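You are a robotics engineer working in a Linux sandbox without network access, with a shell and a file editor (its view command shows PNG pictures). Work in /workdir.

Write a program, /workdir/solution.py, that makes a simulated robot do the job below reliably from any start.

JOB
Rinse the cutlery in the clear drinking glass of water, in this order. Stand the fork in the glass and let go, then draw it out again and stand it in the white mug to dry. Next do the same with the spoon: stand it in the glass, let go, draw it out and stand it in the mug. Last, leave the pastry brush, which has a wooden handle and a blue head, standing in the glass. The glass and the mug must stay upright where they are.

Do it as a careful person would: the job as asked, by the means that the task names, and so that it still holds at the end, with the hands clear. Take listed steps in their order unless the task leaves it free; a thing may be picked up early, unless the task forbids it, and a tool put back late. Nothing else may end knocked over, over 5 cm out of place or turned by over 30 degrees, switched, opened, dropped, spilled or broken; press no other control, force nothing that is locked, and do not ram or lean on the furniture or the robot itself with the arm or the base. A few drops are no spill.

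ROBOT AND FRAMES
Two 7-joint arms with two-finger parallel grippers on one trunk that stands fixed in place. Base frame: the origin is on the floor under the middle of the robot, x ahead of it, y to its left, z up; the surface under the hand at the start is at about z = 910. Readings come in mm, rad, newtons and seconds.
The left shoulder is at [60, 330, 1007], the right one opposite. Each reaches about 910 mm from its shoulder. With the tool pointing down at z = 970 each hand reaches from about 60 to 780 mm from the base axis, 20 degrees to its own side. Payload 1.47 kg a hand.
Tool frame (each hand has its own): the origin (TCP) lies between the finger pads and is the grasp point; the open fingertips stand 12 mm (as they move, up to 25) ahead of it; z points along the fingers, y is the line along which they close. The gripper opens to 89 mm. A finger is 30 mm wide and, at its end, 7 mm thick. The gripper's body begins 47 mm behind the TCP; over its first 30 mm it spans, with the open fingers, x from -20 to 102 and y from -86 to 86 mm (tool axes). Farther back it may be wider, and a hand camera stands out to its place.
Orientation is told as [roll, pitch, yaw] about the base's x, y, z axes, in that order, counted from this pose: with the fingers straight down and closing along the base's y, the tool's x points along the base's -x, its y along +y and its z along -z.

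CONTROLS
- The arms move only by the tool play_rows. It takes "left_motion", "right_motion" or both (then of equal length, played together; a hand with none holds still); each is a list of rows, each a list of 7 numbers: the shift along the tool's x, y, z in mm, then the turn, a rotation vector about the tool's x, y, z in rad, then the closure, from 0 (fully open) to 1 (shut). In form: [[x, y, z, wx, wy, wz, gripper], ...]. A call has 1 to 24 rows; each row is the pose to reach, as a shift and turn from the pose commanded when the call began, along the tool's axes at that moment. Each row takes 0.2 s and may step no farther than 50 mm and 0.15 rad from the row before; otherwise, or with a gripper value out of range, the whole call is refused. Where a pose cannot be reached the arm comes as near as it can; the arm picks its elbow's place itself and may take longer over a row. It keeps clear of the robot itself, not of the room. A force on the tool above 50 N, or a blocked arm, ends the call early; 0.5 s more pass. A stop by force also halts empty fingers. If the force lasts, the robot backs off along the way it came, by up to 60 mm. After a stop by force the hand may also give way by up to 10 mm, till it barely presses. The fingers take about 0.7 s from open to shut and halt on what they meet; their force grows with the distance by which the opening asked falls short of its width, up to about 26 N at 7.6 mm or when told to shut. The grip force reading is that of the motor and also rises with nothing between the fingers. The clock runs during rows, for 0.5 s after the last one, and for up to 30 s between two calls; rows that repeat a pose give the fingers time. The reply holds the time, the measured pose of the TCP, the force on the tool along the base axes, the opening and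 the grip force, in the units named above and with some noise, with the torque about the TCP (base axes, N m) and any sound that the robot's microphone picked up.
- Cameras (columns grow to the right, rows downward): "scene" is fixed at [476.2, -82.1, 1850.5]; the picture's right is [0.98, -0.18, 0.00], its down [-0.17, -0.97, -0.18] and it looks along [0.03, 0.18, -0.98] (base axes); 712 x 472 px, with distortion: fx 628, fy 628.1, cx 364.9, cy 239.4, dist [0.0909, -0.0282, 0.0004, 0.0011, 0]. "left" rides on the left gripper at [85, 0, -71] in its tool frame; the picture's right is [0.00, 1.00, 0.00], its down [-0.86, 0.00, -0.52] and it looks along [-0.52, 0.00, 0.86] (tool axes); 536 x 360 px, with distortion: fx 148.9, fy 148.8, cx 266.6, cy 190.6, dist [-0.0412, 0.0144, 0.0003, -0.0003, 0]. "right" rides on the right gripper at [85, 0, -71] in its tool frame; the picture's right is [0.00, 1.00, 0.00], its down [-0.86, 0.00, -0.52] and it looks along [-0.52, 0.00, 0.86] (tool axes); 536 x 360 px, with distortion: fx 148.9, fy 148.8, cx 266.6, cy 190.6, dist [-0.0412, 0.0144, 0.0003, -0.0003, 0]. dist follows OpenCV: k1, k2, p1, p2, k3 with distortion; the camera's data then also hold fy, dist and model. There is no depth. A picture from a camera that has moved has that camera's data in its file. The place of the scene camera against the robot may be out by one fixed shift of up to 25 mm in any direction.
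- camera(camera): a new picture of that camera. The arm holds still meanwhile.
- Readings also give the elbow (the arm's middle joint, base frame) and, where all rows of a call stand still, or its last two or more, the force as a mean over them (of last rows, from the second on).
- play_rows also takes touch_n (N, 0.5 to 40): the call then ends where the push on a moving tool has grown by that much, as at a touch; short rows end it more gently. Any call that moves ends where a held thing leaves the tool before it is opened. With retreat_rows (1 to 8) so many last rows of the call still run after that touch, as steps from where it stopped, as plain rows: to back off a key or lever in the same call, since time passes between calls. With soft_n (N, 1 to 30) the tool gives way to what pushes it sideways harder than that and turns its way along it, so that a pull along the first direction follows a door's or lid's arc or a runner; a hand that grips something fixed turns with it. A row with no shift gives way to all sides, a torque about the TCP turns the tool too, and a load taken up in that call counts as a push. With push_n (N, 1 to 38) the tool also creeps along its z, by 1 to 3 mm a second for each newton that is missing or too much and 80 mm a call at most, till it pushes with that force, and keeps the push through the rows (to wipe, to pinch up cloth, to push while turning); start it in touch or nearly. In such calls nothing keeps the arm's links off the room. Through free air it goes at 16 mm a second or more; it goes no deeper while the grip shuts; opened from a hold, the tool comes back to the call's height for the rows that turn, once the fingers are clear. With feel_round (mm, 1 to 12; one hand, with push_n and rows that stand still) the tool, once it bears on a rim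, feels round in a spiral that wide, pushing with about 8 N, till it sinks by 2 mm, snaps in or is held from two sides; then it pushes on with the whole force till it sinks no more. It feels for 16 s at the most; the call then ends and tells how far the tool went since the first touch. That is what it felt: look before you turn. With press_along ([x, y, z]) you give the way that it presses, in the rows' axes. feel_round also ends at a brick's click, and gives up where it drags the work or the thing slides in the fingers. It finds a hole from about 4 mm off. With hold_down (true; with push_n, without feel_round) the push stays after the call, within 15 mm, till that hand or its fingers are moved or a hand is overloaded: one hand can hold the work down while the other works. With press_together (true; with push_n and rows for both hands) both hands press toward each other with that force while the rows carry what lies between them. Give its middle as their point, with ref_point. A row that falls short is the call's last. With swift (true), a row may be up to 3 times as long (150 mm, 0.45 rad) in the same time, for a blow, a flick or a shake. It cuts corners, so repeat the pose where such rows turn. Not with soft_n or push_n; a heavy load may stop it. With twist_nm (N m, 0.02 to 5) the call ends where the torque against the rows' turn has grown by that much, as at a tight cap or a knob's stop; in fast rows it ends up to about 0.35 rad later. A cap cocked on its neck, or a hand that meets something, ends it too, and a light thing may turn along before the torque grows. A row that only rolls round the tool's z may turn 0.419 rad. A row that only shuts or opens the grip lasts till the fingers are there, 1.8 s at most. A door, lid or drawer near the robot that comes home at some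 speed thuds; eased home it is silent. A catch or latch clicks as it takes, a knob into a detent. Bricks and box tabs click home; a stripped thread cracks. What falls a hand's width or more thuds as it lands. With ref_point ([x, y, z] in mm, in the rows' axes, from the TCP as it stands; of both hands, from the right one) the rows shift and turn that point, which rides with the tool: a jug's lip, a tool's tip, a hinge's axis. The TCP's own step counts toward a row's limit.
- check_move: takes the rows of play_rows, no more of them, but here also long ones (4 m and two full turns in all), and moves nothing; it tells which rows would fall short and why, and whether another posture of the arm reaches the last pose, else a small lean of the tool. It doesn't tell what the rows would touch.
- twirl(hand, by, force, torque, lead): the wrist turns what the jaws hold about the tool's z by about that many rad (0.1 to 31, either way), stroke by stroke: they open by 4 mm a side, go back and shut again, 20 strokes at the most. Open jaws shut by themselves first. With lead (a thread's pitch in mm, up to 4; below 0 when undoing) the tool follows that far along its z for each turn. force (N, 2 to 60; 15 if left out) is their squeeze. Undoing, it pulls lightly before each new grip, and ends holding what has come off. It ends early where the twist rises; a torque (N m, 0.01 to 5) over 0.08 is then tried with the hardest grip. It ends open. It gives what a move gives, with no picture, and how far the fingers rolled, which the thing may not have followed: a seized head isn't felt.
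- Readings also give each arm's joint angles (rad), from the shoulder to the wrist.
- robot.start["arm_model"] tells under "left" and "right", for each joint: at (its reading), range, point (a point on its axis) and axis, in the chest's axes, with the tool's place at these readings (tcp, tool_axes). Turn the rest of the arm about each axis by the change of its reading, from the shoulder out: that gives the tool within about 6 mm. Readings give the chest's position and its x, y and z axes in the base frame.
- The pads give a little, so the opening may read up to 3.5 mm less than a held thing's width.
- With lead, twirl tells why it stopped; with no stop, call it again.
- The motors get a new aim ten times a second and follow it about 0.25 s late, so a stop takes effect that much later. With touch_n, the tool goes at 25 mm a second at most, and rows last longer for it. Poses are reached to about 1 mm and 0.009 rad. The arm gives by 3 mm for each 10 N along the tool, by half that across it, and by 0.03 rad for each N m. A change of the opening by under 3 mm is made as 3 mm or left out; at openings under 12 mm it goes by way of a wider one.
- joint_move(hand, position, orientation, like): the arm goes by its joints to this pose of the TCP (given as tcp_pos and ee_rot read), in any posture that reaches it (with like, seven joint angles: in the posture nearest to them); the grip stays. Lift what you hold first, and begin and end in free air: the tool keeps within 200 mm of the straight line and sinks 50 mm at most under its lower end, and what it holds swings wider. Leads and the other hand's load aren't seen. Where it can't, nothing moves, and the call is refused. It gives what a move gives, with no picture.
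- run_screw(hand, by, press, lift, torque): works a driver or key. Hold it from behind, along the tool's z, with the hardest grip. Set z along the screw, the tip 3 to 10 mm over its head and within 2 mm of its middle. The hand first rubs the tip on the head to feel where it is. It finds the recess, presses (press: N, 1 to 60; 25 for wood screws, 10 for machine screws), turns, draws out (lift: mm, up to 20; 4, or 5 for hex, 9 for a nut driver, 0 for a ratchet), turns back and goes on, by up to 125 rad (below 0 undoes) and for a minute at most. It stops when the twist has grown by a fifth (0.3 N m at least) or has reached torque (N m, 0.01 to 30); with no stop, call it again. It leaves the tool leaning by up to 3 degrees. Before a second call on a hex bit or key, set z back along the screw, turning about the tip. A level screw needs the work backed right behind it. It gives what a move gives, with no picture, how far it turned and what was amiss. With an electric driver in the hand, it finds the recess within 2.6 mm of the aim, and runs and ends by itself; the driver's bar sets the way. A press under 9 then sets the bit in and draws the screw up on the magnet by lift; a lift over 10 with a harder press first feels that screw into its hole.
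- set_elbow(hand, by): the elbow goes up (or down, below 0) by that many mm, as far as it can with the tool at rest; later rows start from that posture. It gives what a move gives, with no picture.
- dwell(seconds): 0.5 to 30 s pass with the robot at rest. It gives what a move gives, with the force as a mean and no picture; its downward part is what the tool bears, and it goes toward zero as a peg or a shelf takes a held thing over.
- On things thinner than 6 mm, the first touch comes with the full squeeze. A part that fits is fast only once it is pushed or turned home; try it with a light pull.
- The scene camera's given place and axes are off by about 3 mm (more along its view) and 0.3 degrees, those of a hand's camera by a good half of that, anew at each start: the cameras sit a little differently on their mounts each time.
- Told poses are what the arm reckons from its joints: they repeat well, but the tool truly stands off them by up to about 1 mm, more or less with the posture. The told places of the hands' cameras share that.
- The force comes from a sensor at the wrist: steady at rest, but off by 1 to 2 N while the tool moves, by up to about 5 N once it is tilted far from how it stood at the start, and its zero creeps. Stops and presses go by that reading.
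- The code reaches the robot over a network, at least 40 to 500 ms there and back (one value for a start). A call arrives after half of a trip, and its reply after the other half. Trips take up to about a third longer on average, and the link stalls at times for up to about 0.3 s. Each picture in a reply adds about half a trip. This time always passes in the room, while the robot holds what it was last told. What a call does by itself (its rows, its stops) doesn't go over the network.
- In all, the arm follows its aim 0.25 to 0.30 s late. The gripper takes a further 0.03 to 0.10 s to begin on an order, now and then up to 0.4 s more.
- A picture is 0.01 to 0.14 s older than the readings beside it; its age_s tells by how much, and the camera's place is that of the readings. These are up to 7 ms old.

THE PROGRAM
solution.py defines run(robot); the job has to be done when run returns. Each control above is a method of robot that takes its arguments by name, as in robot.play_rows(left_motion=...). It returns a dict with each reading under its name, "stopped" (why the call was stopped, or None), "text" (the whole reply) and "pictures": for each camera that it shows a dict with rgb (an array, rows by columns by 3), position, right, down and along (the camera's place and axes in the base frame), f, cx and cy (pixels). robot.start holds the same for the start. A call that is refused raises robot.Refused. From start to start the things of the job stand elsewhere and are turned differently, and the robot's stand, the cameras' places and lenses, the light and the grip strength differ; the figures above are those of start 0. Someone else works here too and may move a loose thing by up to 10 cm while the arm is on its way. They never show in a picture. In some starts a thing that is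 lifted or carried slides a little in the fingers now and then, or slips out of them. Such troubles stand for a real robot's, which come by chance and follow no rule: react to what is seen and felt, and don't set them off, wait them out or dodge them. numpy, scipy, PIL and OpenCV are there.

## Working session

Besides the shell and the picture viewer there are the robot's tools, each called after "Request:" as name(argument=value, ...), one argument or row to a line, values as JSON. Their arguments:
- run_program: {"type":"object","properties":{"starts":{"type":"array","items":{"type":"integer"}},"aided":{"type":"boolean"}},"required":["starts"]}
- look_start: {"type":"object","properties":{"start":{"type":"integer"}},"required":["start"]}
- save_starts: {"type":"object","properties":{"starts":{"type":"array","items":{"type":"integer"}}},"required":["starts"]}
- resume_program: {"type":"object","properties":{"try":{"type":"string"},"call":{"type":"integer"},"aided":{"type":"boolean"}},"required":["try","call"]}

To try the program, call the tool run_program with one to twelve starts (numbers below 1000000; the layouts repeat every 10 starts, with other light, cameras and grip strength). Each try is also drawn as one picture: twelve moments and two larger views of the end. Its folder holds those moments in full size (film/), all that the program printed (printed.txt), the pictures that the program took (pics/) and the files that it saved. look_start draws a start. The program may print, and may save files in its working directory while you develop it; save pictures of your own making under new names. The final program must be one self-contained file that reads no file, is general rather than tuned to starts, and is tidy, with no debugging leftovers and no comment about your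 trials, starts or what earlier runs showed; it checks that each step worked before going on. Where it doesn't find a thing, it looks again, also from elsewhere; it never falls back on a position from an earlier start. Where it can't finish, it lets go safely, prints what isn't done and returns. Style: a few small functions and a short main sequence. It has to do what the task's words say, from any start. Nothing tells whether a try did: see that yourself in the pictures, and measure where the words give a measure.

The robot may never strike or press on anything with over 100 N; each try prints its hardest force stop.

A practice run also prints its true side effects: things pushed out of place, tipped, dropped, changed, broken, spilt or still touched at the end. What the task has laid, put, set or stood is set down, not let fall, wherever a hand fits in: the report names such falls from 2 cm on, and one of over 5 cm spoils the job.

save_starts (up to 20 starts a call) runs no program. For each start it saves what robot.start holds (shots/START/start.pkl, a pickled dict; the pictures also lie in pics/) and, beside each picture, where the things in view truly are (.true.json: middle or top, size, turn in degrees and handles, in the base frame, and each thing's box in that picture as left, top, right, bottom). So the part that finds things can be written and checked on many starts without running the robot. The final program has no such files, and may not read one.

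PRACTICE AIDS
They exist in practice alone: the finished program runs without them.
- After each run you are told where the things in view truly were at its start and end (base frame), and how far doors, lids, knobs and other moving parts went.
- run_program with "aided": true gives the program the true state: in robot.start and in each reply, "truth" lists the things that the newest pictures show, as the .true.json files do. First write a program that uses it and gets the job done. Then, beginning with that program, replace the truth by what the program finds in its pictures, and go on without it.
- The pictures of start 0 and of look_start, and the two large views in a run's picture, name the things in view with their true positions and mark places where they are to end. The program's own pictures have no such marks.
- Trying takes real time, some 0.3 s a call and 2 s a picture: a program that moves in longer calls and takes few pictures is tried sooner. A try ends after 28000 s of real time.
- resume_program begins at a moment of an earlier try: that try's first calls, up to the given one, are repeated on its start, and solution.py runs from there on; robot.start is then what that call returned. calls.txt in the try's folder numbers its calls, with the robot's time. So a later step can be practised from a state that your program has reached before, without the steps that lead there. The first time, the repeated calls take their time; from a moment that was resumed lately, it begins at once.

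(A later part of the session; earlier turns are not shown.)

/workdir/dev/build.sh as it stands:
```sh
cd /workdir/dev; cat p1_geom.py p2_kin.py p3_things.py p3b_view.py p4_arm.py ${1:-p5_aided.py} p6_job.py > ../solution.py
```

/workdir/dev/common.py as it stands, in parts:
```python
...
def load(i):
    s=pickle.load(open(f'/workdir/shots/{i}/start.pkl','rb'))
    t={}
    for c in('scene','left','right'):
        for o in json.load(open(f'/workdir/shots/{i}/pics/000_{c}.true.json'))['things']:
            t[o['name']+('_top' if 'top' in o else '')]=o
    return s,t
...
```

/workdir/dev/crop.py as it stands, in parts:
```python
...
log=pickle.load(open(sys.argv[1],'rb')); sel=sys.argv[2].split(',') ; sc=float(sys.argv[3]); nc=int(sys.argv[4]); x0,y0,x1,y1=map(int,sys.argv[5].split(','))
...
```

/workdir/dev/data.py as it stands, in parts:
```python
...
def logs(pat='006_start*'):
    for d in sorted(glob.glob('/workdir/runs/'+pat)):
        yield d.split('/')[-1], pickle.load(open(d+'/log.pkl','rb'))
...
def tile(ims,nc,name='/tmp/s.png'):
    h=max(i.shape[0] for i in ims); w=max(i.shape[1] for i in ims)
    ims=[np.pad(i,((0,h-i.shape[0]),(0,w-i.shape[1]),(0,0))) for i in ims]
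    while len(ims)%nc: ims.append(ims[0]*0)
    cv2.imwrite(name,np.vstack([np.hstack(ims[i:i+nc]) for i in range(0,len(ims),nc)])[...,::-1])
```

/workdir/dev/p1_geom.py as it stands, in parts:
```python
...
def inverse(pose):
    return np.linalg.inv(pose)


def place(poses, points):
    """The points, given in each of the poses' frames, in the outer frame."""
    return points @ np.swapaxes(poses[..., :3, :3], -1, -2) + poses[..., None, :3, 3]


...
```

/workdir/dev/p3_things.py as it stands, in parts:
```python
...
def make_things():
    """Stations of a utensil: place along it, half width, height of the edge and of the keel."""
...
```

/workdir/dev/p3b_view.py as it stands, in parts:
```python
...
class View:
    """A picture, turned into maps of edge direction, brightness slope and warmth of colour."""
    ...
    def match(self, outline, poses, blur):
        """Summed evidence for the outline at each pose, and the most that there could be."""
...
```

```bash
cd /workdir/dev; cat p4_arm.py
```

```text
# ---------------------------------------------------------------- keeping clear

JOINT_STEP = np.array([0.35, 0.28, 0.35, 0.35, 0.6, 0.5, 0.9])
FAR = 9000
ROOM = {"counter": ((230, -FAR, 0), (FAR, FAR, COUNTER)),
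        "cupboards": ((520, -FAR, 1420), (FAR, FAR, FAR)),
        "cupboard light": ((600, -FAR, 1398), (FAR, FAR, FAR)),
        "tap": ((640, 370, 0), (FAR, FAR, 1270)),
        "kettle": ((570, -FAR, 0), (FAR, -175, 1160)),
        "side wall": ((-FAR, -FAR, 0), (FAR, -518, FAR)),
        "head": ((-FAR, -90, 0), (60, 90, FAR))}


def clearance(balls, vessels, others, skip=()):
    """Least gap between the balls of each posture and the room, the vessels and other balls."""
    centres = balls[..., :3].astype(np.float32)
    gaps = np.full(centres.shape[:-1], np.inf, np.float32)
    for name, (low, high) in ROOM.items():
        if name not in skip:
            out = np.maximum(np.float32(low) - centres, centres - np.float32(high))
            gaps = np.minimum(gaps, np.linalg.norm(np.maximum(out, 0), axis=-1) + np.minimum(out.max(-1), 0))
    for vessel in vessels:
        side = np.linalg.norm(centres[..., :2] - vessel.centre, axis=-1) - vessel.radius
        above = centres[..., 2] - vessel.rim
        gaps = np.minimum(gaps, np.hypot(np.maximum(side, 0), np.maximum(above, 0)) + np.minimum(np.maximum(side, above), 0))
    others = np.float32(others)
    squares = (centres ** 2).sum(-1)[..., None] + (others[:, :3] ** 2).sum(-1) - 2 * centres @ others[:, :3].T
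    gaps = np.minimum(gaps, (np.sqrt(np.maximum(squares, 0)) - others[:, 3]).min(-1))
    return (gaps - balls[..., 3]).min(-1)


def shortfall(value, wanted):
    return np.maximum(wanted - value, 0)


# ---------------------------------------------------------------- one arm

class Arm(Chain):
    def __init__(self, cell, side):
        super().__init__(cell.state["arm_model"][side], cell.state["chest position"])
        self.cell, self.side = cell, side
        self.opening = 89.0
        self.load = None      # the utensil in the fingers
        self.hold = None      # its pose in the tool frame

    def read(self, name):
        return np.array(self.cell.state[f"{self.side}_{name}"], float)

    @property
    def q(self):
        return self.read("joint angles")

    @property
    def tcp(self):
        return shift(*self.read("tcp_pos")) @ turn("xyz", *np.degrees(self.read("ee_rot"))) @ TOOL_DOWN

    def riding(self):
        hand = hand_balls(float(self.read("gripper_width")))
        return np.vstack([hand, self.load.balls_at(self.hold)]) if self.load else hand

    def body(self):
        return self.balls(self.q, self.riding())

    def choose(self, ways, dislike, at_tool, others, skip=()):
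        """The best of the ways that can be followed clear of everything: its number and postures."""
        ways, best = np.array(ways), None
        for swivel in (0.0, 0.5, -0.5):
            postures, fine = self.follow(ways, swivel)
            slack = np.minimum(postures - self.low, self.high - postures).min((1, 2))
            usable = np.flatnonzero(fine & (slack > 0.12))
            if not len(usable):
                continue
            postures = postures[usable]
            room = clearance(self.balls(postures, at_tool), self.cell.known_vessels(), others, skip).min(1)
            cost = (np.array(dislike)[usable] + (shortfall(room, 30) / 10) ** 2 + 1000 * (room < 3) + abs(swivel)
                    + 8 * shortfall(slack[usable], 0.45) + 10 * shortfall(postures[..., 3].min(1), 0.8))
            if best is None or cost.min() < best[0]:
                best = cost.min(), usable[cost.argmin()], postures[cost.argmin()], room[cost.argmin()]
        if best is None or best[0] >= 1000:
            raise Trouble(f"the {self.side} arm has no clear way")
        debug(self.side, "chose", best[1], "of", len(ways), "cost %.1f room %.0f" % (best[0], best[3]), best[2][0].round(2), best[2][-1].round(2))
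        return best[1], best[2]

    def route(self, goal):
        """Corner postures of a clear joint path to the goal."""
        others, riding = self.cell.balls_around(self), self.riding()
        random = self.cell.random
        ends = clearance(self.balls(np.array([self.q, goal]), riding), self.cell.known_vessels(), others)
        if ends[1] < 3:
            raise Trouble(f"the {self.side} arm's goal is not clear")
        wanted = np.minimum(30, np.minimum(ends[0] - 3 + 3 * np.arange(33), ends[1] - 3 + 3 * np.arange(33)[::-1]))

        def judge(corners):
            steps = np.linspace(corners[:, :-1], corners[:, 1:], 11, axis=2).reshape(len(corners), -1, 7)
            balls = self.balls(steps, riding)
            room = clearance(balls, self.cell.known_vessels(), others)
            lack = shortfall(room, wanted)
            cost = np.linalg.norm(np.diff(corners, axis=1), axis=2).sum(1) + lack.max(1) / 2 + lack.mean(1)
            if self.load:
                cost += self.cell.astray(balls[:, :, -6, :3]).mean(1) / 15
            return cost, lack.max(1), room.min(1)

        best = np.linspace(self.q, goal, 4)
        cost, lack, room = (v[0] for v in judge(best[None]))
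        if lack == 0 and not self.load:
            return best[[0, -1]]
        for attempt in range(20):
            corners = np.repeat(best[None], 50, 0)
            corners[1:, 1:3] = np.clip(self.jostled(best[1:3], 49), self.low + 0.15, self.high - 0.15)
            costs, lacks, rooms = judge(corners)
            best, lack, room = corners[costs.argmin()], lacks[costs.argmin()], rooms[costs.argmin()]
            if lack < 3 and attempt >= 3:
                break
        debug(self.side, "route", attempt, "lack %.0f room %.0f" % (lack, room))
        if room < min(8, ends.min() - 3):
            raise Trouble(f"the {self.side} arm has no clear route")
        return best

    def jostled(self, postures, count):
        """Random variants of a pair of postures, some joints turned and the tool shifted."""
        random = self.cell.random

        def noise(size, spread):
            return spread * random.random((count, 1, 1)) ** 2 * (random.normal(size=(count, 1, size)) + 0.7 * random.normal(size=(count, 2, size)))

        q = (postures + noise(7, 0.5)).reshape(-1, 7)
        goals = self.pose(q)
        goals[:, :3, 3] = (self.pose(postures)[:, :3, 3] + noise(3, 120)).reshape(-1, 3)
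        return self.solve(goals, q, 3)[0].reshape(count, 2, 7)

    def travel(self, goal):
        """Go through free air to a posture."""
        if np.abs(goal - self.q).max() < 0.01:
            return
        corners = self.route(goal)
        for a, b in zip(corners, corners[1:]):
            for q in np.linspace(a, b, 2 + int(np.max(np.abs(b - a) / JOINT_STEP)))[1:]:
                pose = self.pose(q)
                angles = Rotation.from_matrix((pose @ TOOL_DOWN)[:3, :3]).as_euler("xyz")
                self.call("joint_move", hand=self.side, position=pose[:3, 3].tolist(),
                          orientation=angles.tolist(), like=q.tolist())

    def move(self, *poses, step=25.0, touch=None):
        """Go straight through the poses; with touch (N), tell whether it met something."""
        path = [self.tcp]
        for pose in poses:
            start = path[-1]
            length, angle = gap(start, pose)
            count = int(max(length / step, angle / min(0.12, step / 150))) + 1
            path += [between(start, pose, (k + 1) / count) for k in range(count)]
        for k in range(1, len(path), 24):
            steps = inverse(self.tcp) @ np.array(path[k:k + 24])
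            if self.rows(np.c_[steps[:, :3, 3], rotation_vector(steps)], **({"touch_n": touch} if touch else {})):
                return True
        if gap(self.tcp, path[-1])[0] > 6:
            raise Trouble(f"the {self.side} arm fell short")
        return False

    def grip(self, opening):
        self.opening = opening
        self.rows(np.zeros((3, 6)))
        return float(self.read("gripper_width"))

    def rows(self, steps, **options):
        closure = np.full(len(steps), 1 - self.opening / 89)
        return self.call("play_rows", **{f"{self.side}_motion": np.c_[steps, closure].tolist()}, **options)

    def call(self, control, **arguments):
        try:
            self.cell.state = getattr(self.cell.robot, control)(**arguments)
        except self.cell.robot.Refused as refusal:
            raise Trouble(f"{control} was refused: {refusal}")
        stopped = self.cell.state["stopped"]
        if self.load and self.opening == 0 and self.read("gripper_width") < 0.8:
            lost, self.load = self.load, None
            raise Trouble(f"the {lost.name} slipped out")
        if stopped and "as much as was asked" not in stopped:
            raise Trouble(stopped)
        return bool(stopped)
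```

```bash
cd /workdir/dev; cat p5_aided.py p6_job.py; cat data.py common.py fake.py
```

```text
import pickle, time
LOG = []; FAKE = False
def debug(*a): print(*a)
def true_pose(o, near):
    c = [shift(*o['centre']) @ turn('ZYX', o['yaw'], s * t, r) @ shift(z=-o['size'][2] / 2) for s in (1, -1) for t, r in ((o['tilt'], 0), (180 - o['tilt'], 180))]
    return min(c, key=lambda p: gap(p, near)[1])
def snap(cell, tag, utensil, pose, cams):
    truth = {}
    for c in cams:
        r = cell.robot.camera(camera=c)
        t = {o['name'] + ('_top' if 'top' in o else ''): o for o in r.get('truth', [])}
        truth.update(t)
        LOG.append((tag, c, r['pictures'][c], dict(state={k: v for k, v in cell.state.items() if k not in ('pictures', 'truth')}, truth=truth, name=utensil and utensil.name, pose=pose, vessels={v.name: v.centre for v in cell.vessels}, holder=[a.side for a in (cell.left, cell.right) if a.load])))
    if utensil and utensil.name in truth:
        o = truth[utensil.name]; d = inverse(pose) @ true_pose(o, pose)
        print('  [%d %.0fs]' % (len(LOG) - 1, cell.state['clock']), tag, utensil.name, o['centre'], o['yaw'], o['tilt'], 'off', d[:3, 3].round(0), np.degrees(rotation_vector(d)).round(0), 'g', truth.get('tumbler_top', {}).get('top'), 'm', truth.get('mug_top', {}).get('top'))
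    return truth
def use(cell, truth):
    if FAKE and cell.glass.centre is not None: return
    for v, n in ((cell.glass, 'tumbler_top'), (cell.mug, 'mug_top')):
        if n in truth: v.centre = np.array(truth[n]['top'][:2])
    for u in cell.utensils:
        if u.name in truth and u.vessel is None and u is not cell.left.load and u is not cell.right.load: u.pose = shift(*truth[u.name]['centre'][:2], COUNTER) @ turn('Z', truth[u.name]['yaw'])
        if u.name in truth and u.vessel is not None: u.pose = true_pose(truth[u.name], u.pose)
    for a in (cell.left, cell.right):
        if a.load and a.load.name in truth:
            p = true_pose(truth[a.load.name], a.tcp @ a.hold); d = gap(p, a.tcp @ a.hold)
            if d[0] > 4 or d[1] > 0.06: print('    SLID', a.side); a.hold = inverse(a.tcp) @ p
def see_scene(cell): use(cell, snap(cell, 'scene', None, None, ['scene']))
def see_lying(cell, utensil, arm): use(cell, snap(cell, 'lying', utensil, utensil.pose, [arm.side]))
def see_held(cell, arm, eyes): use(cell, snap(cell, 'held', arm.load, arm.tcp @ arm.hold, [a.side for a in eyes]))
def see_standing(cell, utensil, eyes): use(cell, snap(cell, 'standing', utensil, utensil.pose, [a.side for a in eyes]))
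def finish(cell): pickle.dump(LOG, open('log.pkl', 'wb'))

# ---------------------------------------------------------------- the work place

class Cell:
    """The robot and what it knows of the things around it."""

    def __init__(self, robot):
        self.robot, self.state = robot, robot.start
        self.random = np.random.default_rng(0)
        self.left, self.right = Arm(self, "left"), Arm(self, "right")
        self.fork, self.spoon, self.brush, self.glass, self.mug = make_things()
        self.utensils, self.vessels = (self.fork, self.spoon, self.brush), (self.glass, self.mug)

    def known_vessels(self):
        return [v for v in self.vessels if v.centre is not None]

    def loose_balls(self, but=None):
        found = [u.balls_at(u.pose) for u in self.utensils if u.pose is not None and u is not but]
        return np.vstack(found + [(0, 0, 0, 1)])

    def balls_around(self, arm):
        return np.vstack([self.loose_balls(), self.other(arm).body()])

    def other(self, arm):
        return self.right if arm is self.left else self.left

    def astray(self, points):
        """How far carried things are from the low air over the middle of the counter."""
        return np.linalg.norm(points - np.clip(points, (460, -60, 0), (800, 130, 1080)), axis=-1)


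def park(arm):
    side = np.sign(arm.points[0, 1])
    ways = [[aimed((250, side * 330, 1190), -side * heading, 25)] * 2 for heading in (30, 45)]
    arm.travel(arm.choose(ways, [0, 1], arm.riding(), arm.cell.loose_balls())[1][0])


# ---------------------------------------------------------------- taking from the counter

def lying_level(pose):
    return shift(*pose[:2, 3], COUNTER) @ turn("Z", bearing(pose[:3, 0]))


def counter_grips(utensil):
    """Tool poses with the fingertips on the counter astride the utensil, and how little each is liked."""
    for along, pitch, roll, camera in itertools.product((0, -12, 10, -30, -45), (0, -10, 10, -20, 20), (0, -8, 8), (0, 180)):
        grip = lying_level(utensil.pose) @ shift(utensil.neck + along) @ turn("YXZ", pitch, roll, camera) @ TOOL_DOWN
        grip = grip @ shift(z=-17)
        tips = place(grip, np.array([(x, y, 25.0) for x in (-15, 15) for y in (-20, 20)]))
        yield shift(z=COUNTER - tips[:, 2].min()) @ grip, abs(along) / 8 + (pitch / 12) ** 2 + abs(roll) / 5


def plan_pick(arm, utensil):
    grips, dislike = zip(*counter_grips(utensil))
    ways = [[shift(z=25) @ grip @ shift(z=-95), shift(z=12) @ grip, grip, shift(z=110) @ grip] for grip in grips]
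    best, postures = arm.choose(ways, dislike, hand_balls(utensil.width(utensil.neck) + 22), arm.cell.loose_balls(utensil), {"counter"})
    return ways[best], postures


def pick(arm, utensil):
    cell = arm.cell
    way, postures = plan_pick(arm, utensil)
    park(cell.other(arm))
    arm.grip(utensil.width(utensil.neck) + 22)
    arm.travel(postures[0])
    was = utensil.pose
    see_lying(cell, utensil, arm)
    if gap(was, utensil.pose)[0] < 4:
        arm.move(shift(z=50) @ way[2])
        see_lying(cell, utensil, arm)
    if gap(was, utensil.pose)[0] >= 4:
        debug("MOVED", utensil.name)
        arm.move(way[0])
        return pick(arm, utensil)
    arm.move(shift(z=8) @ way[2])
    if not arm.move(shift(z=-5) @ way[2], step=0.8, touch=3):
        raise Trouble("the fingers did not meet the counter")
    width = arm.grip(0)
    debug("picked", width, arm.read("tcp_pos"), way[2][:3, 3].round(1))
    if width < 2:
        raise Trouble(f"the fingers missed the {utensil.name}")
    take(arm, utensil, utensil.pose)
    see_held(cell, arm, [arm])
    arm.move(way[3], step=15)
    see_held(cell, arm, [arm])


def take(arm, utensil, pose):
    """Note that the shut fingers hold the utensil, which they have centred."""
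    hold = inverse(arm.tcp) @ pose
    hold = turn("Z", -np.degrees(np.arcsin(hold[1, 0])) * np.sign(hold[0, 0])) @ hold if abs(hold[0, 0]) > 0.7 else hold
    hold[1, 3] = 0
    arm.load, arm.hold, utensil.pose, utensil.vessel = utensil, hold, None, None


def let_go(arm, opening):
    utensil, arm.load = arm.load, None
    utensil.pose = arm.tcp @ arm.hold
    arm.grip(opening)


# ---------------------------------------------------------------- from hand to hand

def handle_grip(utensil, slant=35, roll=0):
    """Tool pose, in the utensil's frame, that takes the end of the handle from behind."""
    return shift(*utensil.at(utensil.along[0] + 19)) @ turn("XYZ", roll, 90 - slant, 180) @ shift(z=-4)


def hand_over(giver, taker):
    cell, utensil = giver.cell, giver.load
    flip = 0 if giver.hold[2, 2] < 0 else 180
    grip = handle_grip(utensil, 35, flip)
    offers, dislike = [], []
    for x, y, z, heading, slope in itertools.product((440, 490, 540), (-20, 40, 100), (1030, 1070, 1120, 1170), (-60, -80, -100), (40, 55)):
        offers.append(shift(x, y, z) @ turn("ZYX", heading, slope, flip))
        dislike.append(abs(x - 490) / 40 + abs(y - 40) / 60 + (z - 1030) / 50)
    offers = np.array(offers)
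    taking = np.stack([offers @ grip @ shift(z=-80), offers @ grip, shift(z=40) @ offers @ grip], 1)
    giving = np.stack([offers @ inverse(giver.hold), offers @ inverse(giver.hold) @ shift(z=-70)], 1)
    postures, fine = taker.follow(taking, 0.0)
    fine &= clearance(taker.balls(postures, hand_balls(45)), cell.known_vessels(), cell.loose_balls()).min(1) > 25
    fine &= np.minimum(postures - taker.low, taker.high - postures).min((1, 2)) > 0.3
    best, giver_postures = giver.choose(giving, np.array(dislike) + 1000 * ~fine, giver.riding(), cell.loose_balls())
    giver.travel(giver_postures[0])
    taker.grip(45)
    taker.travel(postures[best, 0])
    see_held(cell, giver, [giver, taker])
    pose = giver.tcp @ giver.hold
    taker.move(pose @ grip @ shift(z=-50), pose @ grip, step=15)
    width = taker.grip(0)
    debug("handed", width, taker.read("force"), giver.read("force"))
    if width < 2:
        raise Trouble(f"the {taker.side} hand missed the {utensil.name}")
    let_go(giver, 40)
    take(taker, utensil, utensil.pose)
    giver.move(giver.tcp @ shift(z=-70))
    see_held(cell, taker, [giver, taker])
    taker.move(shift(z=40) @ taker.tcp)


# ---------------------------------------------------------------- into and out of a vessel

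def leaning(utensil, vessel, lean, face, margin):
    """Pose on the floor of a vessel at the origin, head toward its +x wall; and the gap left at the rim."""
    pose = turn("YX", 90 - lean, face)
    points = place(pose, utensil.skin)
    points[:, 2] += (rise := vessel.floor - points[:, 2].min())
    inside = points[points[:, 2] < vessel.rim + 2]
    reach = np.sqrt(vessel.bore(inside[:, 2]) ** 2 - inside[:, 1] ** 2)
    ahead = (reach - inside[:, 0]).min() - margin
    return shift(ahead, 0, rise) @ pose, (reach + inside[:, 0] + ahead).min()


def way_in(utensil, vessel, lean, face):
    """Poses of the utensil over the rim, on the floor, and leant to the rim, for a vessel at the origin."""
    spare = leaning(utensil, vessel, lean, face, 0)[1]
    down = leaning(utensil, vessel, lean, face, np.clip(0.3 * spare, 4, 10))[0]
    rest = max(angle for angle in range(10, 55) if leaning(utensil, vessel, angle, face, 2.5)[1] > 2.5)
    over = shift(z=vessel.rim - vessel.floor + 15) @ down
    over[0, 3] -= place(over, utensil.spine[-8:]).mean(0)[0]
    return np.array([over, down, shift(z=1) @ leaning(utensil, vessel, rest, face, 2.5)[0]])


def plan_stand(arm, vessel):
    cell, utensil = arm.cell, arm.load
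    ways, dislike = [], []
    liked = -20 if vessel is cell.glass else 20 if utensil is cell.fork else -65
    for lean, face in itertools.product((15, 21, 27), (0, 180)):
        way = way_in(utensil, vessel, lean, face)
        for heading in range(-180, 180, 10):
            ways.append(turn("Z", heading) @ way)
            dislike.append(abs(lean - 18) / 6 + face / 90 + abs(heading - liked) / 20)
    tools = shift(*vessel.centre) @ np.array(ways) @ inverse(arm.hold)
    tools = np.concatenate([shift(z=15) @ tools[:, :1], tools[:, 1:], tools[:, 2:] @ shift(z=-70)], 1)
    best, postures = arm.choose(tools, dislike, hand_balls(36), cell.loose_balls())
    return ways[best], postures


def watch(arm, vessel, busy):
    """Bring the hand's camera to see, from the side, the other arm work at a vessel."""
    cell = arm.cell
    target = np.r_[vessel.centre, vessel.rim + 20]
    worker = cell.other(arm)
    facing = bearing(worker.pose(busy[-1])[:3, 2])
    ways, dislike = [], []
    for heading, distance, rise in itertools.product(range(0, 140, 15), (200, 250, 310, 380), (25, 38, 50)):
        ways.append([aimed(target, heading, 90 - rise) @ shift(z=-distance) @ turn("Y", 10) @ shift(-85, 0, 71)] * 2)
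        dislike.append(distance / 60 + 5 * np.cos(np.radians(heading - facing)) ** 2 + abs(rise - 35) / 15)
    others = np.vstack([cell.loose_balls(), worker.balls(busy[::3], hand_balls(45)).reshape(-1, 4)])
    return arm.choose(ways, dislike, hand_balls(40), others)[1][0]


def stand(arm, vessel):
    cell, utensil, helper = arm.cell, arm.load, arm.cell.other(arm)
    way, postures = plan_stand(arm, vessel)
    lookout = watch(helper, vessel, postures)
    try:
        arm.travel(postures[0])
    except Trouble as trouble:
        debug("detour", trouble)
        park(helper)
        arm.travel(postures[0])
    helper.travel(lookout)
    was = vessel.centre
    see_held(cell, arm, [arm, helper])
    if np.linalg.norm(was - vessel.centre) > 15:
        debug("MOVED", vessel.name)
        return stand(arm, vessel)
    arm.move(arm.tcp @ shift(-35, 0, -15))
    see_held(cell, arm, [arm, helper])
    over, down, rest = shift(*vessel.centre) @ way @ inverse(arm.hold)
    arm.move(over, shift(z=12) @ down, step=10)
    touched = arm.move(shift(z=-4) @ down, step=0.7, touch=2.5)
    rise = arm.tcp[2, 3] - down[2, 3]
    debug("floor", touched, round(rise, 1), arm.read("force"))
    see_held(cell, arm, [arm, helper])
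    arm.move(shift(z=rise + 1.5) @ down, shift(z=rise) @ rest, step=6)
    let_go(arm, 36)
    utensil.vessel = vessel
    arm.move(arm.tcp @ shift(z=-70), step=15)
    see_standing(cell, utensil, [arm, helper])
    return over, down


def draw_out(arm, utensil, back):
    cell = arm.cell
    arm.grip(45)
    arm.move(utensil.pose @ handle_grip(utensil), step=12)
    width = arm.grip(0)
    debug("regrip", width, arm.read("force"))
    if width < 2:
        raise Trouble(f"the fingers missed the {utensil.name}")
    take(arm, utensil, utensil.pose)
    arm.move(shift(z=8) @ back[1], back[0], shift(z=15) @ back[0], step=10)
    see_held(cell, arm, [arm, cell.other(arm)])


def run(robot):
    cell = Cell(robot)
    try:
        see_scene(cell)
        park(cell.left)
        park(cell.right)
        see_scene(cell)
        for utensil in cell.utensils:
            pick(cell.right, utensil)
            hand_over(cell.right, cell.left)
            back = stand(cell.left, cell.glass)
            if utensil is not cell.brush:
                draw_out(cell.left, utensil, back)
                stand(cell.left, cell.mug)
            cell.left.move(shift(z=60) @ cell.left.tcp)
            see_standing(cell, utensil, [cell.left])
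            park(cell.right)
            park(cell.left)
            see_scene(cell)
    except Trouble as trouble:
        print("not done:", trouble)
        snap(cell, "fail", None, None, ["scene", "left", "right"])
    finish(cell)
import pickle,glob,numpy as np,cv2
from common import *
np.set_printoptions(suppress=True,precision=2,linewidth=170)
M={}; exec(open('/workdir/solution.py').read(),M); globals().update({k:v for k,v in M.items() if not k.startswith('__')})
def logs(pat='006_start*'):
    for d in sorted(glob.glob('/workdir/runs/'+pat)):
        yield d.split('/')[-1], pickle.load(open(d+'/log.pkl','rb'))
def true_pose(o, near):
    c = [shift(*o['centre']) @ turn('ZYX', o['yaw'], s * t, r) @ shift(z=-o['size'][2] / 2) for s in (1, -1) for t, r in ((o['tilt'], 0), (180 - o['tilt'], 180))]
    return min(c, key=lambda p: gap(p, near)[1])
def tile(ims,nc,name='/tmp/s.png'):
    h=max(i.shape[0] for i in ims); w=max(i.shape[1] for i in ims)
    ims=[np.pad(i,((0,h-i.shape[0]),(0,w-i.shape[1]),(0,0))) for i in ims]
    while len(ims)%nc: ims.append(ims[0]*0)
    cv2.imwrite(name,np.vstack([np.hstack(ims[i:i+nc]) for i in range(0,len(ims),nc)])[...,::-1])
import pickle,json,numpy as np,cv2
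def load(i):
    s=pickle.load(open(f'/workdir/shots/{i}/start.pkl','rb'))
    t={}
    for c in('scene','left','right'):
        for o in json.load(open(f'/workdir/shots/{i}/pics/000_{c}.true.json'))['things']:
            t[o['name']+('_top' if 'top' in o else '')]=o
    return s,t
def project(c,P):
    P=np.asarray(P,float)-c['position']
    z=P@c['along'];x=P@c['right']/z;y=P@c['down']/z
    k1,k2,p1,p2,k3=c['dist'];r=x*x+y*y;g=1+r*(k1+r*(k2+r*k3))
    return np.stack([c['cx']+c['f']*(x*g+2*p1*x*y+p2*(r+2*x*x)),c['cy']+c['fy']*(y*g+p1*(r+2*y*y)+2*p2*x*y)],-1)
def ray(c,uv):
    K=np.array([[c['f'],0,c['cx']],[0,c['fy'],c['cy']],[0,0,1]])
    n=cv2.undistortPointsIter(np.asarray(uv,float).reshape(-1,1,2),K,np.array(c['dist'],float),None,None,(3,50,1e-9)).reshape(-1,2)
    return n[:,:1]*c['right']+n[:,1:]*c['down']+c['along']
def patch(c,o,u,v,us,vs):
    U,V=np.meshgrid(us,vs)
    p=project(c,np.asarray(o)+U[...,None]*u+V[...,None]*v).astype(np.float32)
    return cv2.remap(c['rgb'],p[...,0],p[...,1],cv2.INTER_CUBIC)
# kinematic stand-in for the robot, to check the planning offline
import sys,time,json,pickle,numpy as np
from common import load
src=open('../solution.py').read(); M={}; exec(src,M)
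class Fake:
    class Refused(Exception): pass
    def __init__(s,i):
        s.start,t=load(i); s.truth=list(t.values()); s.C={h:M['Chain'](s.start['arm_model'][h],s.start['chest position']) for h in('left','right')}
        s.q={h:np.array(s.start[h+'_joint angles']) for h in s.C}; s.w={h:89 for h in s.C}; s.n=0
    def st(s,stop=None):
        r={'stopped':stop,'clock':0,'truth':s.truth,'pictures':s.start['pictures']}; s.n+=1
        for h in s.C:
            T=s.C[h].pose(s.q[h]); r[h+'_tcp_pos']=T[:3,3].round(1); r[h+'_ee_rot']=M['Rotation'].from_matrix((T@M['TOOL_DOWN'])[:3,:3]).as_euler('xyz'); r[h+'_joint angles']=s.q[h]; r[h+'_gripper_width']=max(s.w[h],9); r[h+'_force']=[0,0,0]
        return r
    def camera(s,camera): return s.st()
    def joint_move(s,hand,position,orientation,like): s.q[hand]=np.array(like); return s.st()
    def play_rows(s,left_motion=None,right_motion=None,touch_n=None):
        h='left' if left_motion else 'right'; rows=np.array(left_motion or right_motion); T=s.C[h].pose(s.q[h])
        for r in rows[:len(rows)*2//3 if touch_n else None]:
            D=M['shift'](*r[:3]); D[:3,:3]=M['Rotation'].from_rotvec(r[3:6]).as_matrix(); s.q[h]=s.C[h].solve((T@D)[None],s.q[h][None],8)[0][0]; s.w[h]=89*(1-r[6])
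        return s.st('as much as was asked' if touch_n else None)
if __name__=='__main__':
  M['finish']=lambda c:0; M['FAKE']=True
  for i in map(int,sys.argv[1:]):
    t=time.time(); f=Fake(i); print('== start',i); M['run'](f); print('calls',f.n,'cpu',round(time.time()-t,1))
```

```bash
cd /workdir/dev; sed -i 's/utensil.skin/utensil.sections.reshape(-1, 3)/' p6_job.py; sh build.sh; cat > v0.py <<'E'
from data import *
ims=[]
for i in (0,1,2,3,4,5):
    s,t=load(i); ims.append(s['pictures']['scene']['rgb'])
tile(ims,2)
E
python v0.py; cat sheet.py crop.py; ls /workdir/runs; python -c "
import pickle
L=pickle.load(open('/workdir/runs/006_start21/log.pkl','rb'))
for i,l in enumerate(L): print(i,l[0],l[1],l[3]['name'],l[3]['holder'],end=' | ')
print(L[2][2].keys(), L[2][3]['truth'])"
```

```text
import sys,pickle,cv2,numpy as np
log=pickle.load(open(sys.argv[1],'rb')); sel=sys.argv[2].split(',') ; sc=float(sys.argv[3]) if len(sys.argv)>3 else 1; nc=int(sys.argv[4]) if len(sys.argv)>4 else 3
ims=[]
for s in sel:
    for i,e in enumerate(log):
        r=s.split('-')
        if f'{e[0]}:{e[1]}'==s or e[0]==s or s=='all' or (r[0].isdigit() and int(r[0])<=i<=int(r[-1])):
            im=cv2.resize(e[2]['rgb'],(int(536*sc),int(360*sc)),interpolation=cv2.INTER_CUBIC); cv2.putText(im,f'{i} {e[0]}:{e[1]}',(5,15),0,.5,(255,255,0)); ims.append(im)
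while len(ims)%nc: ims.append(ims[0]*0)
cv2.imwrite('/tmp/s.png',np.vstack([np.hstack(ims[i:i+nc]) for i in range(0,len(ims),nc)])[...,::-1])
import sys,pickle,cv2,numpy as np
log=pickle.load(open(sys.argv[1],'rb')); sel=sys.argv[2].split(',') ; sc=float(sys.argv[3]); nc=int(sys.argv[4]); x0,y0,x1,y1=map(int,sys.argv[5].split(','))
ims=[]
for s in sel:
    for i,e in enumerate(log):
        r=s.split('-')
        if f'{e[0]}:{e[1]}'==s or e[0]==s or s=='all' or (r[0].isdigit() and int(r[0])<=i<=int(r[-1])):
            im=cv2.resize(e[2]['rgb'][y0:y1,x0:x1],None,fx=sc,fy=sc,interpolation=cv2.INTER_CUBIC); cv2.putText(im,f'{i} {e[0]}:{e[1]}',(5,15),0,.5,(255,255,0)); ims.append(im)
while len(ims)%nc: ims.append(ims[0]*0)
cv2.imwrite('/tmp/s.png',np.vstack([np.hstack(ims[i:i+nc]) for i in range(0,len(ims),nc)])[...,::-1])
002_start1
003_start9
004_start19
005_start19
006_start20
006_start21
006_start22
006_start23
006_start24
006_start25
006_start26
006_start27
006_start28
006_start29
007_start31
008_start31
009_start31
009_start32
0 scene scene None [] | 1 scene scene None [] | 2 lying right fork [] | 3 lying right fork [] | 4 held right fork ['right'] | 5 held right fork ['right'] | 6 held right fork ['right'] | 7 held left fork ['right'] | 8 held right fork ['left'] | 9 held left fork ['left'] | 10 held left fork ['left'] | 11 held right fork ['left'] | 12 held left fork ['left'] | 13 held right fork ['left'] | 14 held left fork ['left'] | 15 held right fork ['left'] | 16 standing left fork [] | 17 standing right fork [] | 18 held left fork ['left'] | 19 held right fork ['left'] | 20 held left fork ['left'] | 21 held right fork ['left'] | 22 held left fork ['left'] | 23 held right fork ['left'] | 24 held left fork ['left'] | 25 held right fork ['left'] | 26 standing left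 fork [] | 27 standing right fork [] | 28 standing left fork [] | 29 scene scene None [] | 30 lying right spoon [] | 31 lying right spoon [] | 32 held right spoon ['right'] | 33 held right spoon ['right'] | 34 held right spoon ['right'] | 35 held left spoon ['right'] | 36 held right spoon ['left'] | 37 held left spoon ['left'] | 38 held left spoon ['left'] | 39 held right spoon ['left'] | 40 held left spoon ['left'] | 41 held right spoon ['left'] | 42 held left spoon ['left'] | 43 held right spoon ['left'] | 44 standing left spoon [] | 45 standing right spoon [] | 46 held left spoon ['left'] | 47 held right spoon ['left'] | 48 held left spoon ['left'] | 49 held right spoon ['left'] | 50 held left spoon ['left'] | 51 held right spoon ['left'] | 52 held left spoon ['left'] | 53 held right spoon ['left'] | 54 standing left spoon [] | 55 standing right spoon [] | 56 standing left spoon [] | 57 scene scene None [] | 58 lying right pastry brush [] | 59 lying right pastry brush [] | 60 held right pastry brush ['right'] | 61 held right pastry brush ['right'] | 62 held right pastry brush ['right'] | 63 held left pastry brush ['right'] | 64 held right pastry brush ['left'] | 65 held left pastry brush ['left'] | 66 held left pastry brush ['left'] | 67 held right pastry brush ['left'] | 68 held left pastry brush ['left'] | 69 held right pastry brush ['left'] | 70 held left pastry brush ['left'] | 71 held right pastry brush ['left'] | 72 standing left pastry brush [] | 73 standing right pastry brush [] | 74 standing left pastry brush [] | 75 scene scene None [] | dict_keys(['position', 'right', 'down', 'along', 'f', 'cx', 'cy', 'fy', 'dist', 'model', 'age_s', 'rgb']) {'fork': {'name': 'fork', 'centre': [483.0, 56.0, 921.0], 'size': [195.0, 25.0, 22.0], 'yaw': -94.0, 'tilt': 0, 'foot_top_z':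 [910.0, 932.0], 'handles': [[485.0, 83.0, 917.0]]}, 'tumbler_top': {'name': 'tumbler', 'top': [558.0, 123.0, 922.0], 'size': [49.0, 49.0], 'yaw': -97.0}, 'mug_top': {'name': 'mug', 'top': [579.0, -134.0, 917.0], 'size': [51.0, 51.0], 'yaw': 18.0}, 'spoon': {'name': 'spoon', 'centre': [390.0, 50.0, 919.0], 'size': [189.0, 39.0, 18.0], 'yaw': -78.0, 'tilt': 0, 'foot_top_z': [910.0, 928.0], 'handles': [[385.0, 76.0, 918.0]]}, 'pastry brush': {'name': 'pastry brush', 'centre': [430.0, -150.0, 916.0], 'size': [206.0, 36.0, 11.0], 'yaw': -45.0, 'tilt': 0, 'foot_top_z': [910.0, 921.0], 'handles': [[403.0, -123.0, 915.0]]}, 'tumbler': {'name': 'tumbler', 'centre': [558.0, 123.0, 956.0], 'size': [80.0, 78.0, 92.0], 'yaw': -97.0, 'tilt': 0, 'foot_top_z': [910.0, 1002.0]}, 'mug': {'name': 'mug', 'centre': [596.0, -129.0, 957.0], 'size': [116.0, 78.0, 95.0], 'yaw': 18.0, 'tilt': 0, 'foot_top_z': [910.0, 1005.0], 'handles': [[647.0, -112.0, 965.0]]}, 'top sink unit drawer': {'name': 'top sink unit drawer', 'centre': [574.0, -278.0, 787.0], 'handles': [[330.0, -278.0, 805.0]], 'moves': 'slides', 'axis': [-1.0, 0.0, 0.0], 'now': 0.0, 'shut_open': [0.0, 475.0]}, 'dish cloth': {'name': 'dish cloth', 'centre': [475.0, -368.0, 914.0], 'corners': [[596.0, -469.0, 913.0], [580.0, -255.0, 913.0], [355.0, -263.0, 916.0], [370.0, -488.0, 913.0]], 'top_z': 932.0, 'own_corners': [[355.0, -263.0, 916.0], [370.0, -488.0, 913.0], [596.0, -469.0, 913.0], [580.0, -255.0, 913.0]], 'lies_open': 0.99}, 'kettle switch': {'name': 'kettle switch', 'centre': [633.0, -354.0, 948.0], 'handles': [[628.0, -354.0, 952.0]], 'moves': 'turns', 'axis': [0.0, -1.0, 0.0], 'pivot': [672.0, -354.0, 948.0], 'now': 0.0, 'shut_open': [0.0, 14.0]}}
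```

View /tmp/s.png

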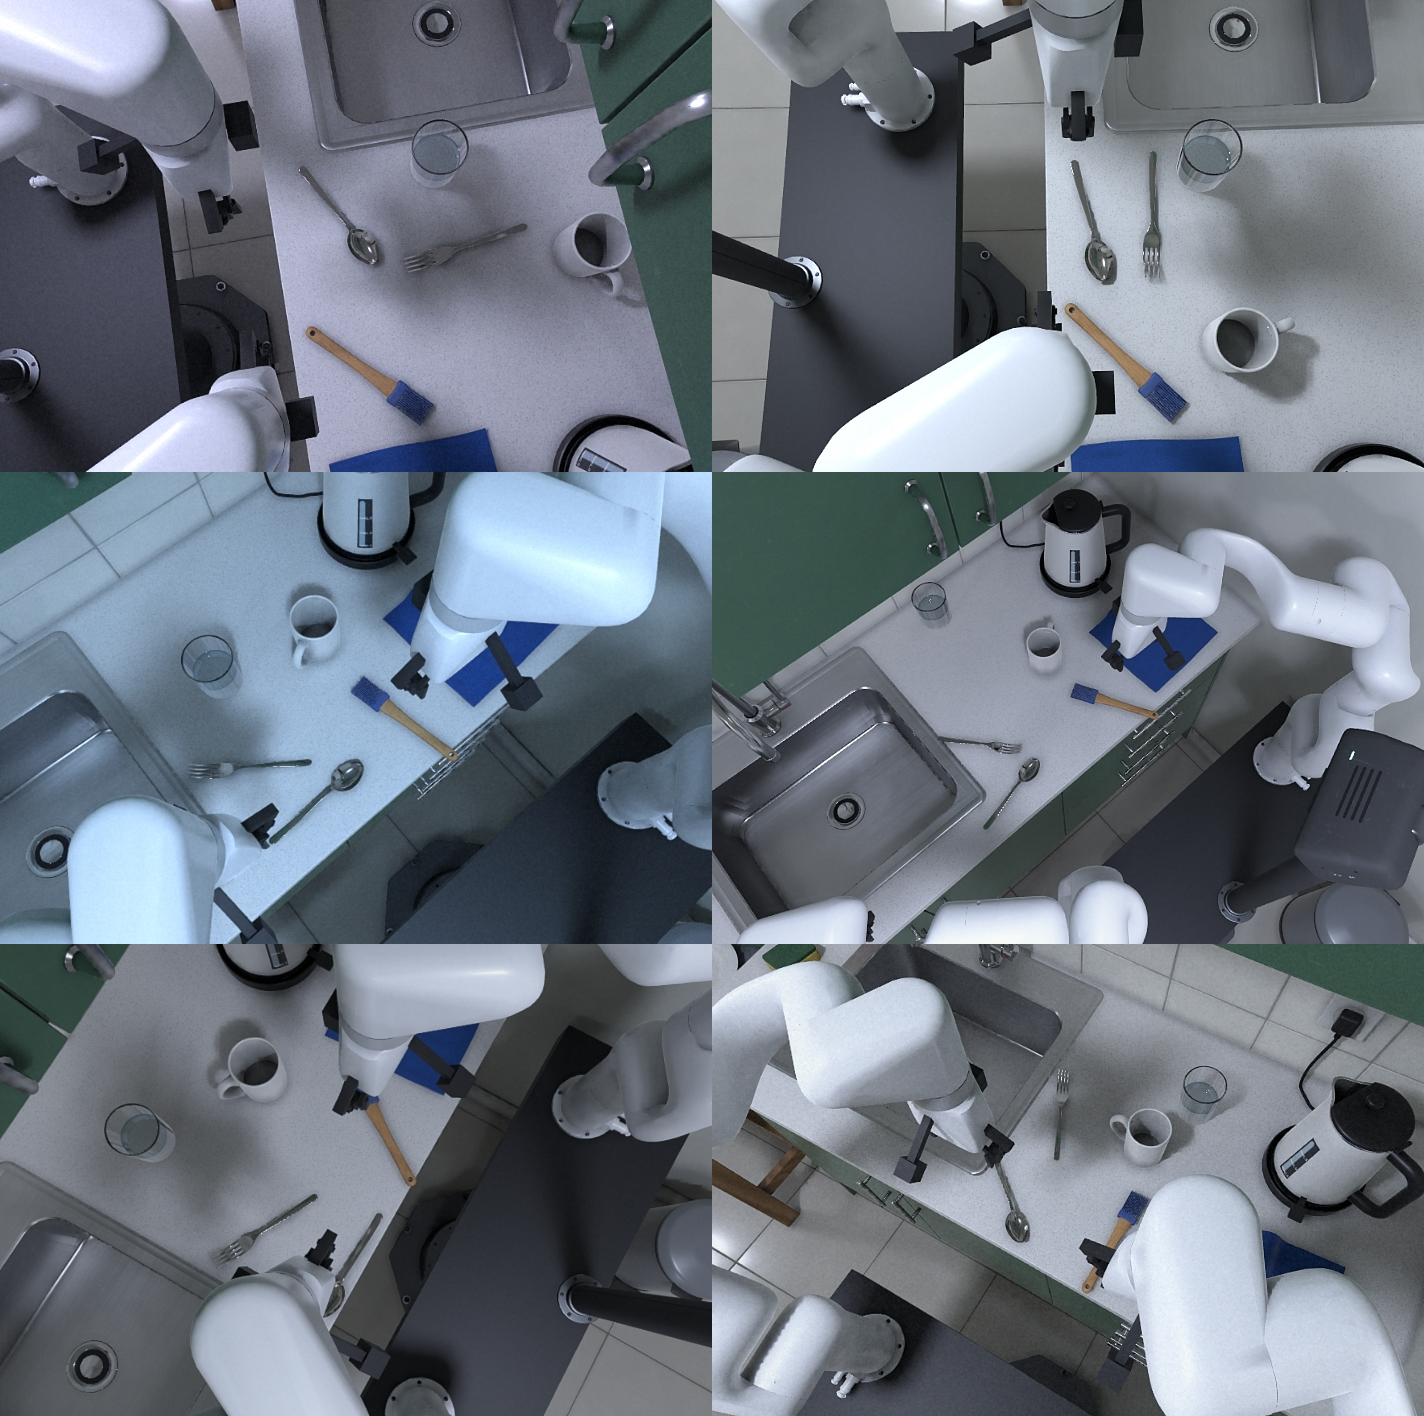

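```bash
cd /workdir/dev; cat > p3c_fit.py <<'E'


def grade(thing, views, poses, blur, stride=1):
    """Evidence for the thing at each pose, in all views together, and its share of what could be."""
    found, most = 0, 0
    for view in views:
        outline = thing.outline(place(inverse(poses[len(poses) // 2]), view.eye[None])[0])[::stride]
        sums = np.hstack([view.match(outline, part, blur) for part in np.array_split(poses, 1 + len(poses) // 4000)])
        found, most = found + sums[0], most + sums[1]
    return found / most


def search(thing, views, posed, spans, steps, seeds=6, doubt=None):
    """The fits, best first, of the poses posed(values), with each value within its span of zero: (grade, pose)."""
    steps, random = np.array(steps, float), np.random.default_rng(0)
    grid = np.stack(np.meshgrid(*(np.arange(-(span // step), span // step + 1) * step for span, step in zip(spans, steps))), -1)
    grid = grid.reshape(-1, len(steps))
    grades = grade(thing, views, posed(grid), 0.45 * steps[0], 3)
    fits = []
    for _ in range(seeds):
        best = grid[grades.argmax()]
        grades[(np.abs(grid - best) < 2.5 * steps).all(1)] = -1
        for size in (1, 0.6, 0.4, 0.25, 0.15, 0.1):
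            tries = best + size * steps * random.normal(size=(151, len(steps))) * (np.arange(151) != 75)[:, None]
            marks = grade(thing, views, posed(tries), 0.3 * size * steps[0] * (size > 0.3))
            best = tries[marks.argmax()]
        fits.append((marks.max(), posed(best[None])[0]))
    return sorted(fits, key=lambda fit: -fit[0])


def moved(shifts, turns=None):
    poses = np.tile(np.eye(4), (len(shifts), 1, 1))
    poses[:, :shifts.shape[1], 3] = shifts
    if turns is not None:
        poses[:, :3, :3] = Rotation.from_rotvec(turns, degrees=True).as_matrix()
    return poses
E
cat > build.sh <<'E'
cd /workdir/dev; cat p1_geom.py p2_kin.py p3_things.py p3b_view.py p3c_fit.py p4_arm.py ${1:-p5_aided.py} p6_job.py > ../solution.py
E
sh build.sh; cat > t1.py <<'E'
from data import *
import time,sys
fork,spoon,brush,glass,mug=make_things()
for name,L in logs():
    for i,(tag,cam,pic,info) in enumerate(L):
        if tag!='scene' : continue
        v=View(pic); out=f'{name[-2:]} {i:2d}'
        for th,key in((glass,'tumbler_top'),(mug,'mug_top')):
            if key not in info['truth']: continue
            t=time.time(); F=search(th,[v],lambda p: moved(p+(640,30)),(330,280),(6,6))
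            tr=np.array(info['truth'][key]['top'][:2])
            d=[np.linalg.norm(f[1][:2,3]-tr) for f in F]
            good=[f for f,e in zip(F,d) if e<32]; bad=[f for f,e in zip(F,d) if e>=32]
            out+=f' | {th.name} '+(f'{good[0][0]:.2f} {(good[0][1][:2,3]-tr).round(0)}' if good else 'none')+(f' bad {bad[0][0]:.2f} {bad[0][1][:2,3].round(0)}' if bad else '')
        print(out,f'{time.time()-t:.1f}s')
E
python t1.py
```

```text
20  0 | glass 0.88 [9. 9.] bad 0.36 [800.  26.] | mug 0.85 [12.  7.] bad 0.58 [634. 187.] 0.1s
20  1 | glass 0.92 [9. 9.] bad 0.38 [801.  26.] | mug 0.87 [12.  7.] bad 0.55 [634. 186.] 0.1s
20 29 | glass 0.91 [9. 9.] bad 0.38 [801.  26.] 0.1s
20 57 | glass 0.90 [9. 9.] bad 0.38 [802.  26.] 0.1s
21  0 | glass 0.78 [ 4. 14.] bad 0.17 [364. 190.] | mug 0.79 [ 6. 10.] bad 0.54 [549. 123.] 0.1s
21  1 | glass 0.78 [ 3. 14.] bad 0.22 [ 590. -127.] | mug 0.78 [ 5. 10.] bad 0.58 [548. 122.] 0.1s
21 29 | glass 0.77 [ 3. 14.] bad 0.20 [ 590. -127.] 0.1s
21 57 | glass 0.82 [ 4. 14.] bad 0.25 [ 563. -124.] | mug 0.73 [2. 8.] bad 0.55 [549. 120.] 0.1s
21 75 | glass 0.70 [ 4. 14.] bad 0.29 [ 563. -124.] | mug 0.71 [2. 7.] bad 0.47 [553. 122.] 0.1s
22  0 | glass 0.87 [-7.  4.] bad 0.28 [587. -35.] | mug 0.92 [-7.  3.] bad 0.54 [646. 129.] 0.1s
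22  1 | glass 0.92 [-8.  4.] bad 0.30 [587. -34.] | mug 0.92 [-8.  2.] bad 0.59 [645. 128.] 0.1s
22 31 | glass 0.92 [-8.  4.] bad 0.27 [615. -43.] 0.1s
22 59 | glass 0.90 [-7.  4.] bad 0.28 [588. -34.] 0.1s
23  0 | glass none bad 0.38 [586.   4.] 0.1s
23  1 | glass none bad 0.37 [586.   2.] 0.1s
23 29 | glass none bad 0.37 [586.   3.] 0.1s
23 57 | glass none bad 0.39 [586.   3.] 0.1s
23 75 0.1s
24  0 | glass 0.69 [4. 6.] bad 0.27 [ 868. -204.] | mug 0.88 [2. 2.] bad 0.56 [660. 138.] 0.1s
24  1 | glass 0.75 [4. 5.] bad 0.27 [549. -34.] | mug 0.91 [2. 1.] bad 0.63 [660. 137.] 0.1s
24 29 | mug 0.88 [2. 1.] bad 0.64 [660. 137.] 0.1s
24 57 | glass 0.75 [4. 5.] bad 0.27 [ 868. -204.] | mug 0.85 [2. 1.] bad 0.62 [660. 137.] 0.1s
24 75 | mug 0.86 [2. 1.] bad 0.58 [664. 138.] 0.1s
25  0 | glass 0.73 [20.  1.] bad 0.30 [600.  42.] | mug 0.78 [18.  3.] bad 0.52 [742.  -5.] 0.1s
25  1 | glass 0.74 [20.  1.] bad 0.27 [601.  42.] | mug 0.85 [18.  3.] bad 0.54 [742.  -5.] 0.1s
25 29 | glass 0.75 [20.  1.] bad 0.26 [601.  42.] 0.1s
25 57 | glass 0.74 [20.  1.] bad 0.30 [601.  42.] 0.1s
26  0 | glass 0.86 [  4. -10.] bad 0.27 [ 723. -100.] | mug 0.85 [  4. -13.] bad 0.55 [795. 124.] 0.1s
26  1 | glass 0.87 [  4. -10.] bad 0.26 [683. -85.] | mug 0.87 [  3. -13.] bad 0.55 [795. 124.] 0.1s
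26 29 | glass 0.86 [  4. -10.] bad 0.26 [683. -84.] 0.1s
27  0 | glass 0.85 [ 2. 16.] bad 0.37 [735. -14.] | mug 0.89 [ 3. 11.] bad 0.60 [783. 188.] 0.1s
27  1 | glass 0.85 [ 2. 16.] bad 0.37 [737. -14.] | mug 0.89 [ 3. 11.] bad 0.62 [783. 188.] 0.1s
27 29 | glass 0.85 [ 2. 16.] bad 0.36 [736. -14.] 0.1s
28  0 | glass 0.91 [4. 7.] bad 0.28 [726. -44.] | mug 0.90 [5. 4.] bad 0.62 [801. 145.] 0.1s
28  1 | glass 0.91 [4. 7.] bad 0.30 [726. -44.] | mug 0.92 [5. 4.] bad 0.63 [801. 145.] 0.1s
29  0 | glass 0.78 [-6.  2.] bad 0.29 [758. -61.] | mug 0.86 [-4.  3.] bad 0.51 [613. 171.] 0.1s
29  1 | glass 0.87 [-6.  3.] bad 0.30 [757. -61.] | mug 0.87 [-4.  3.] bad 0.57 [611. 170.] 0.1s
29 29 | glass 0.88 [-6.  3.] bad 0.30 [758. -61.] 0.1s
29 57 | glass 0.88 [-6.  2.] bad 0.41 [758. -61.] 0.1s
29 75 | mug 0.82 [-4.  4.] bad 0.53 [615. 169.] 0.1s
```

```bash
cd /workdir/dev; cat > t2.py <<'E'
from data import *
fork,spoon,brush,glass,mug=make_things()
L=dict(logs('006_start23'))['006_start23']
tag,cam,pic,info=L[1]; print({k:v.get('top',v.get('centre')) for k,v in info['truth'].items()})
v=View(pic); tr=np.array(info['truth']['tumbler_top']['top'][:2])
print([(round(f[0],2),f[1][:2,3].round(0)) for f in search(glass,[v],lambda p: moved(p+tr),(30,30),(3,3))])
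print([(round(f[0],2),f[1][:2,3].round(0)) for f in search(mug,[v],lambda p: moved(p+(640,30)),(330,280),(6,6))])
tile([cv2.resize(pic['rgb'],None,fx=2,fy=2,interpolation=cv2.INTER_CUBIC)],1)
E
python t2.py
```

```text
{'fork': [527.0, 226.0, 922.0], 'tumbler_top': [862.0, 98.0, 922.0], 'spoon': [390.0, 245.0, 919.0], 'pastry brush': [400.0, -72.0, 916.0], 'dish cloth': [475.0, -268.0, 914.0]}
[(np.float64(0.27), array([879.,  89.])), (np.float64(0.2), array([862., 102.])), (np.float64(0.2), array([862., 102.])), (np.float64(0.09), array([853., 122.])), (np.float64(0.09), array([855.,  76.])), (np.float64(0.08), array([844., 112.]))]
[(np.float64(0.9), array([604., -35.])), (np.float64(0.9), array([604., -35.])), (np.float64(0.42), array([465.,  -3.])), (np.float64(0.37), array([ 880., -187.])), (np.float64(0.35), array([ 401., -145.])), (np.float64(0.31), array([ 548., -141.]))]
```

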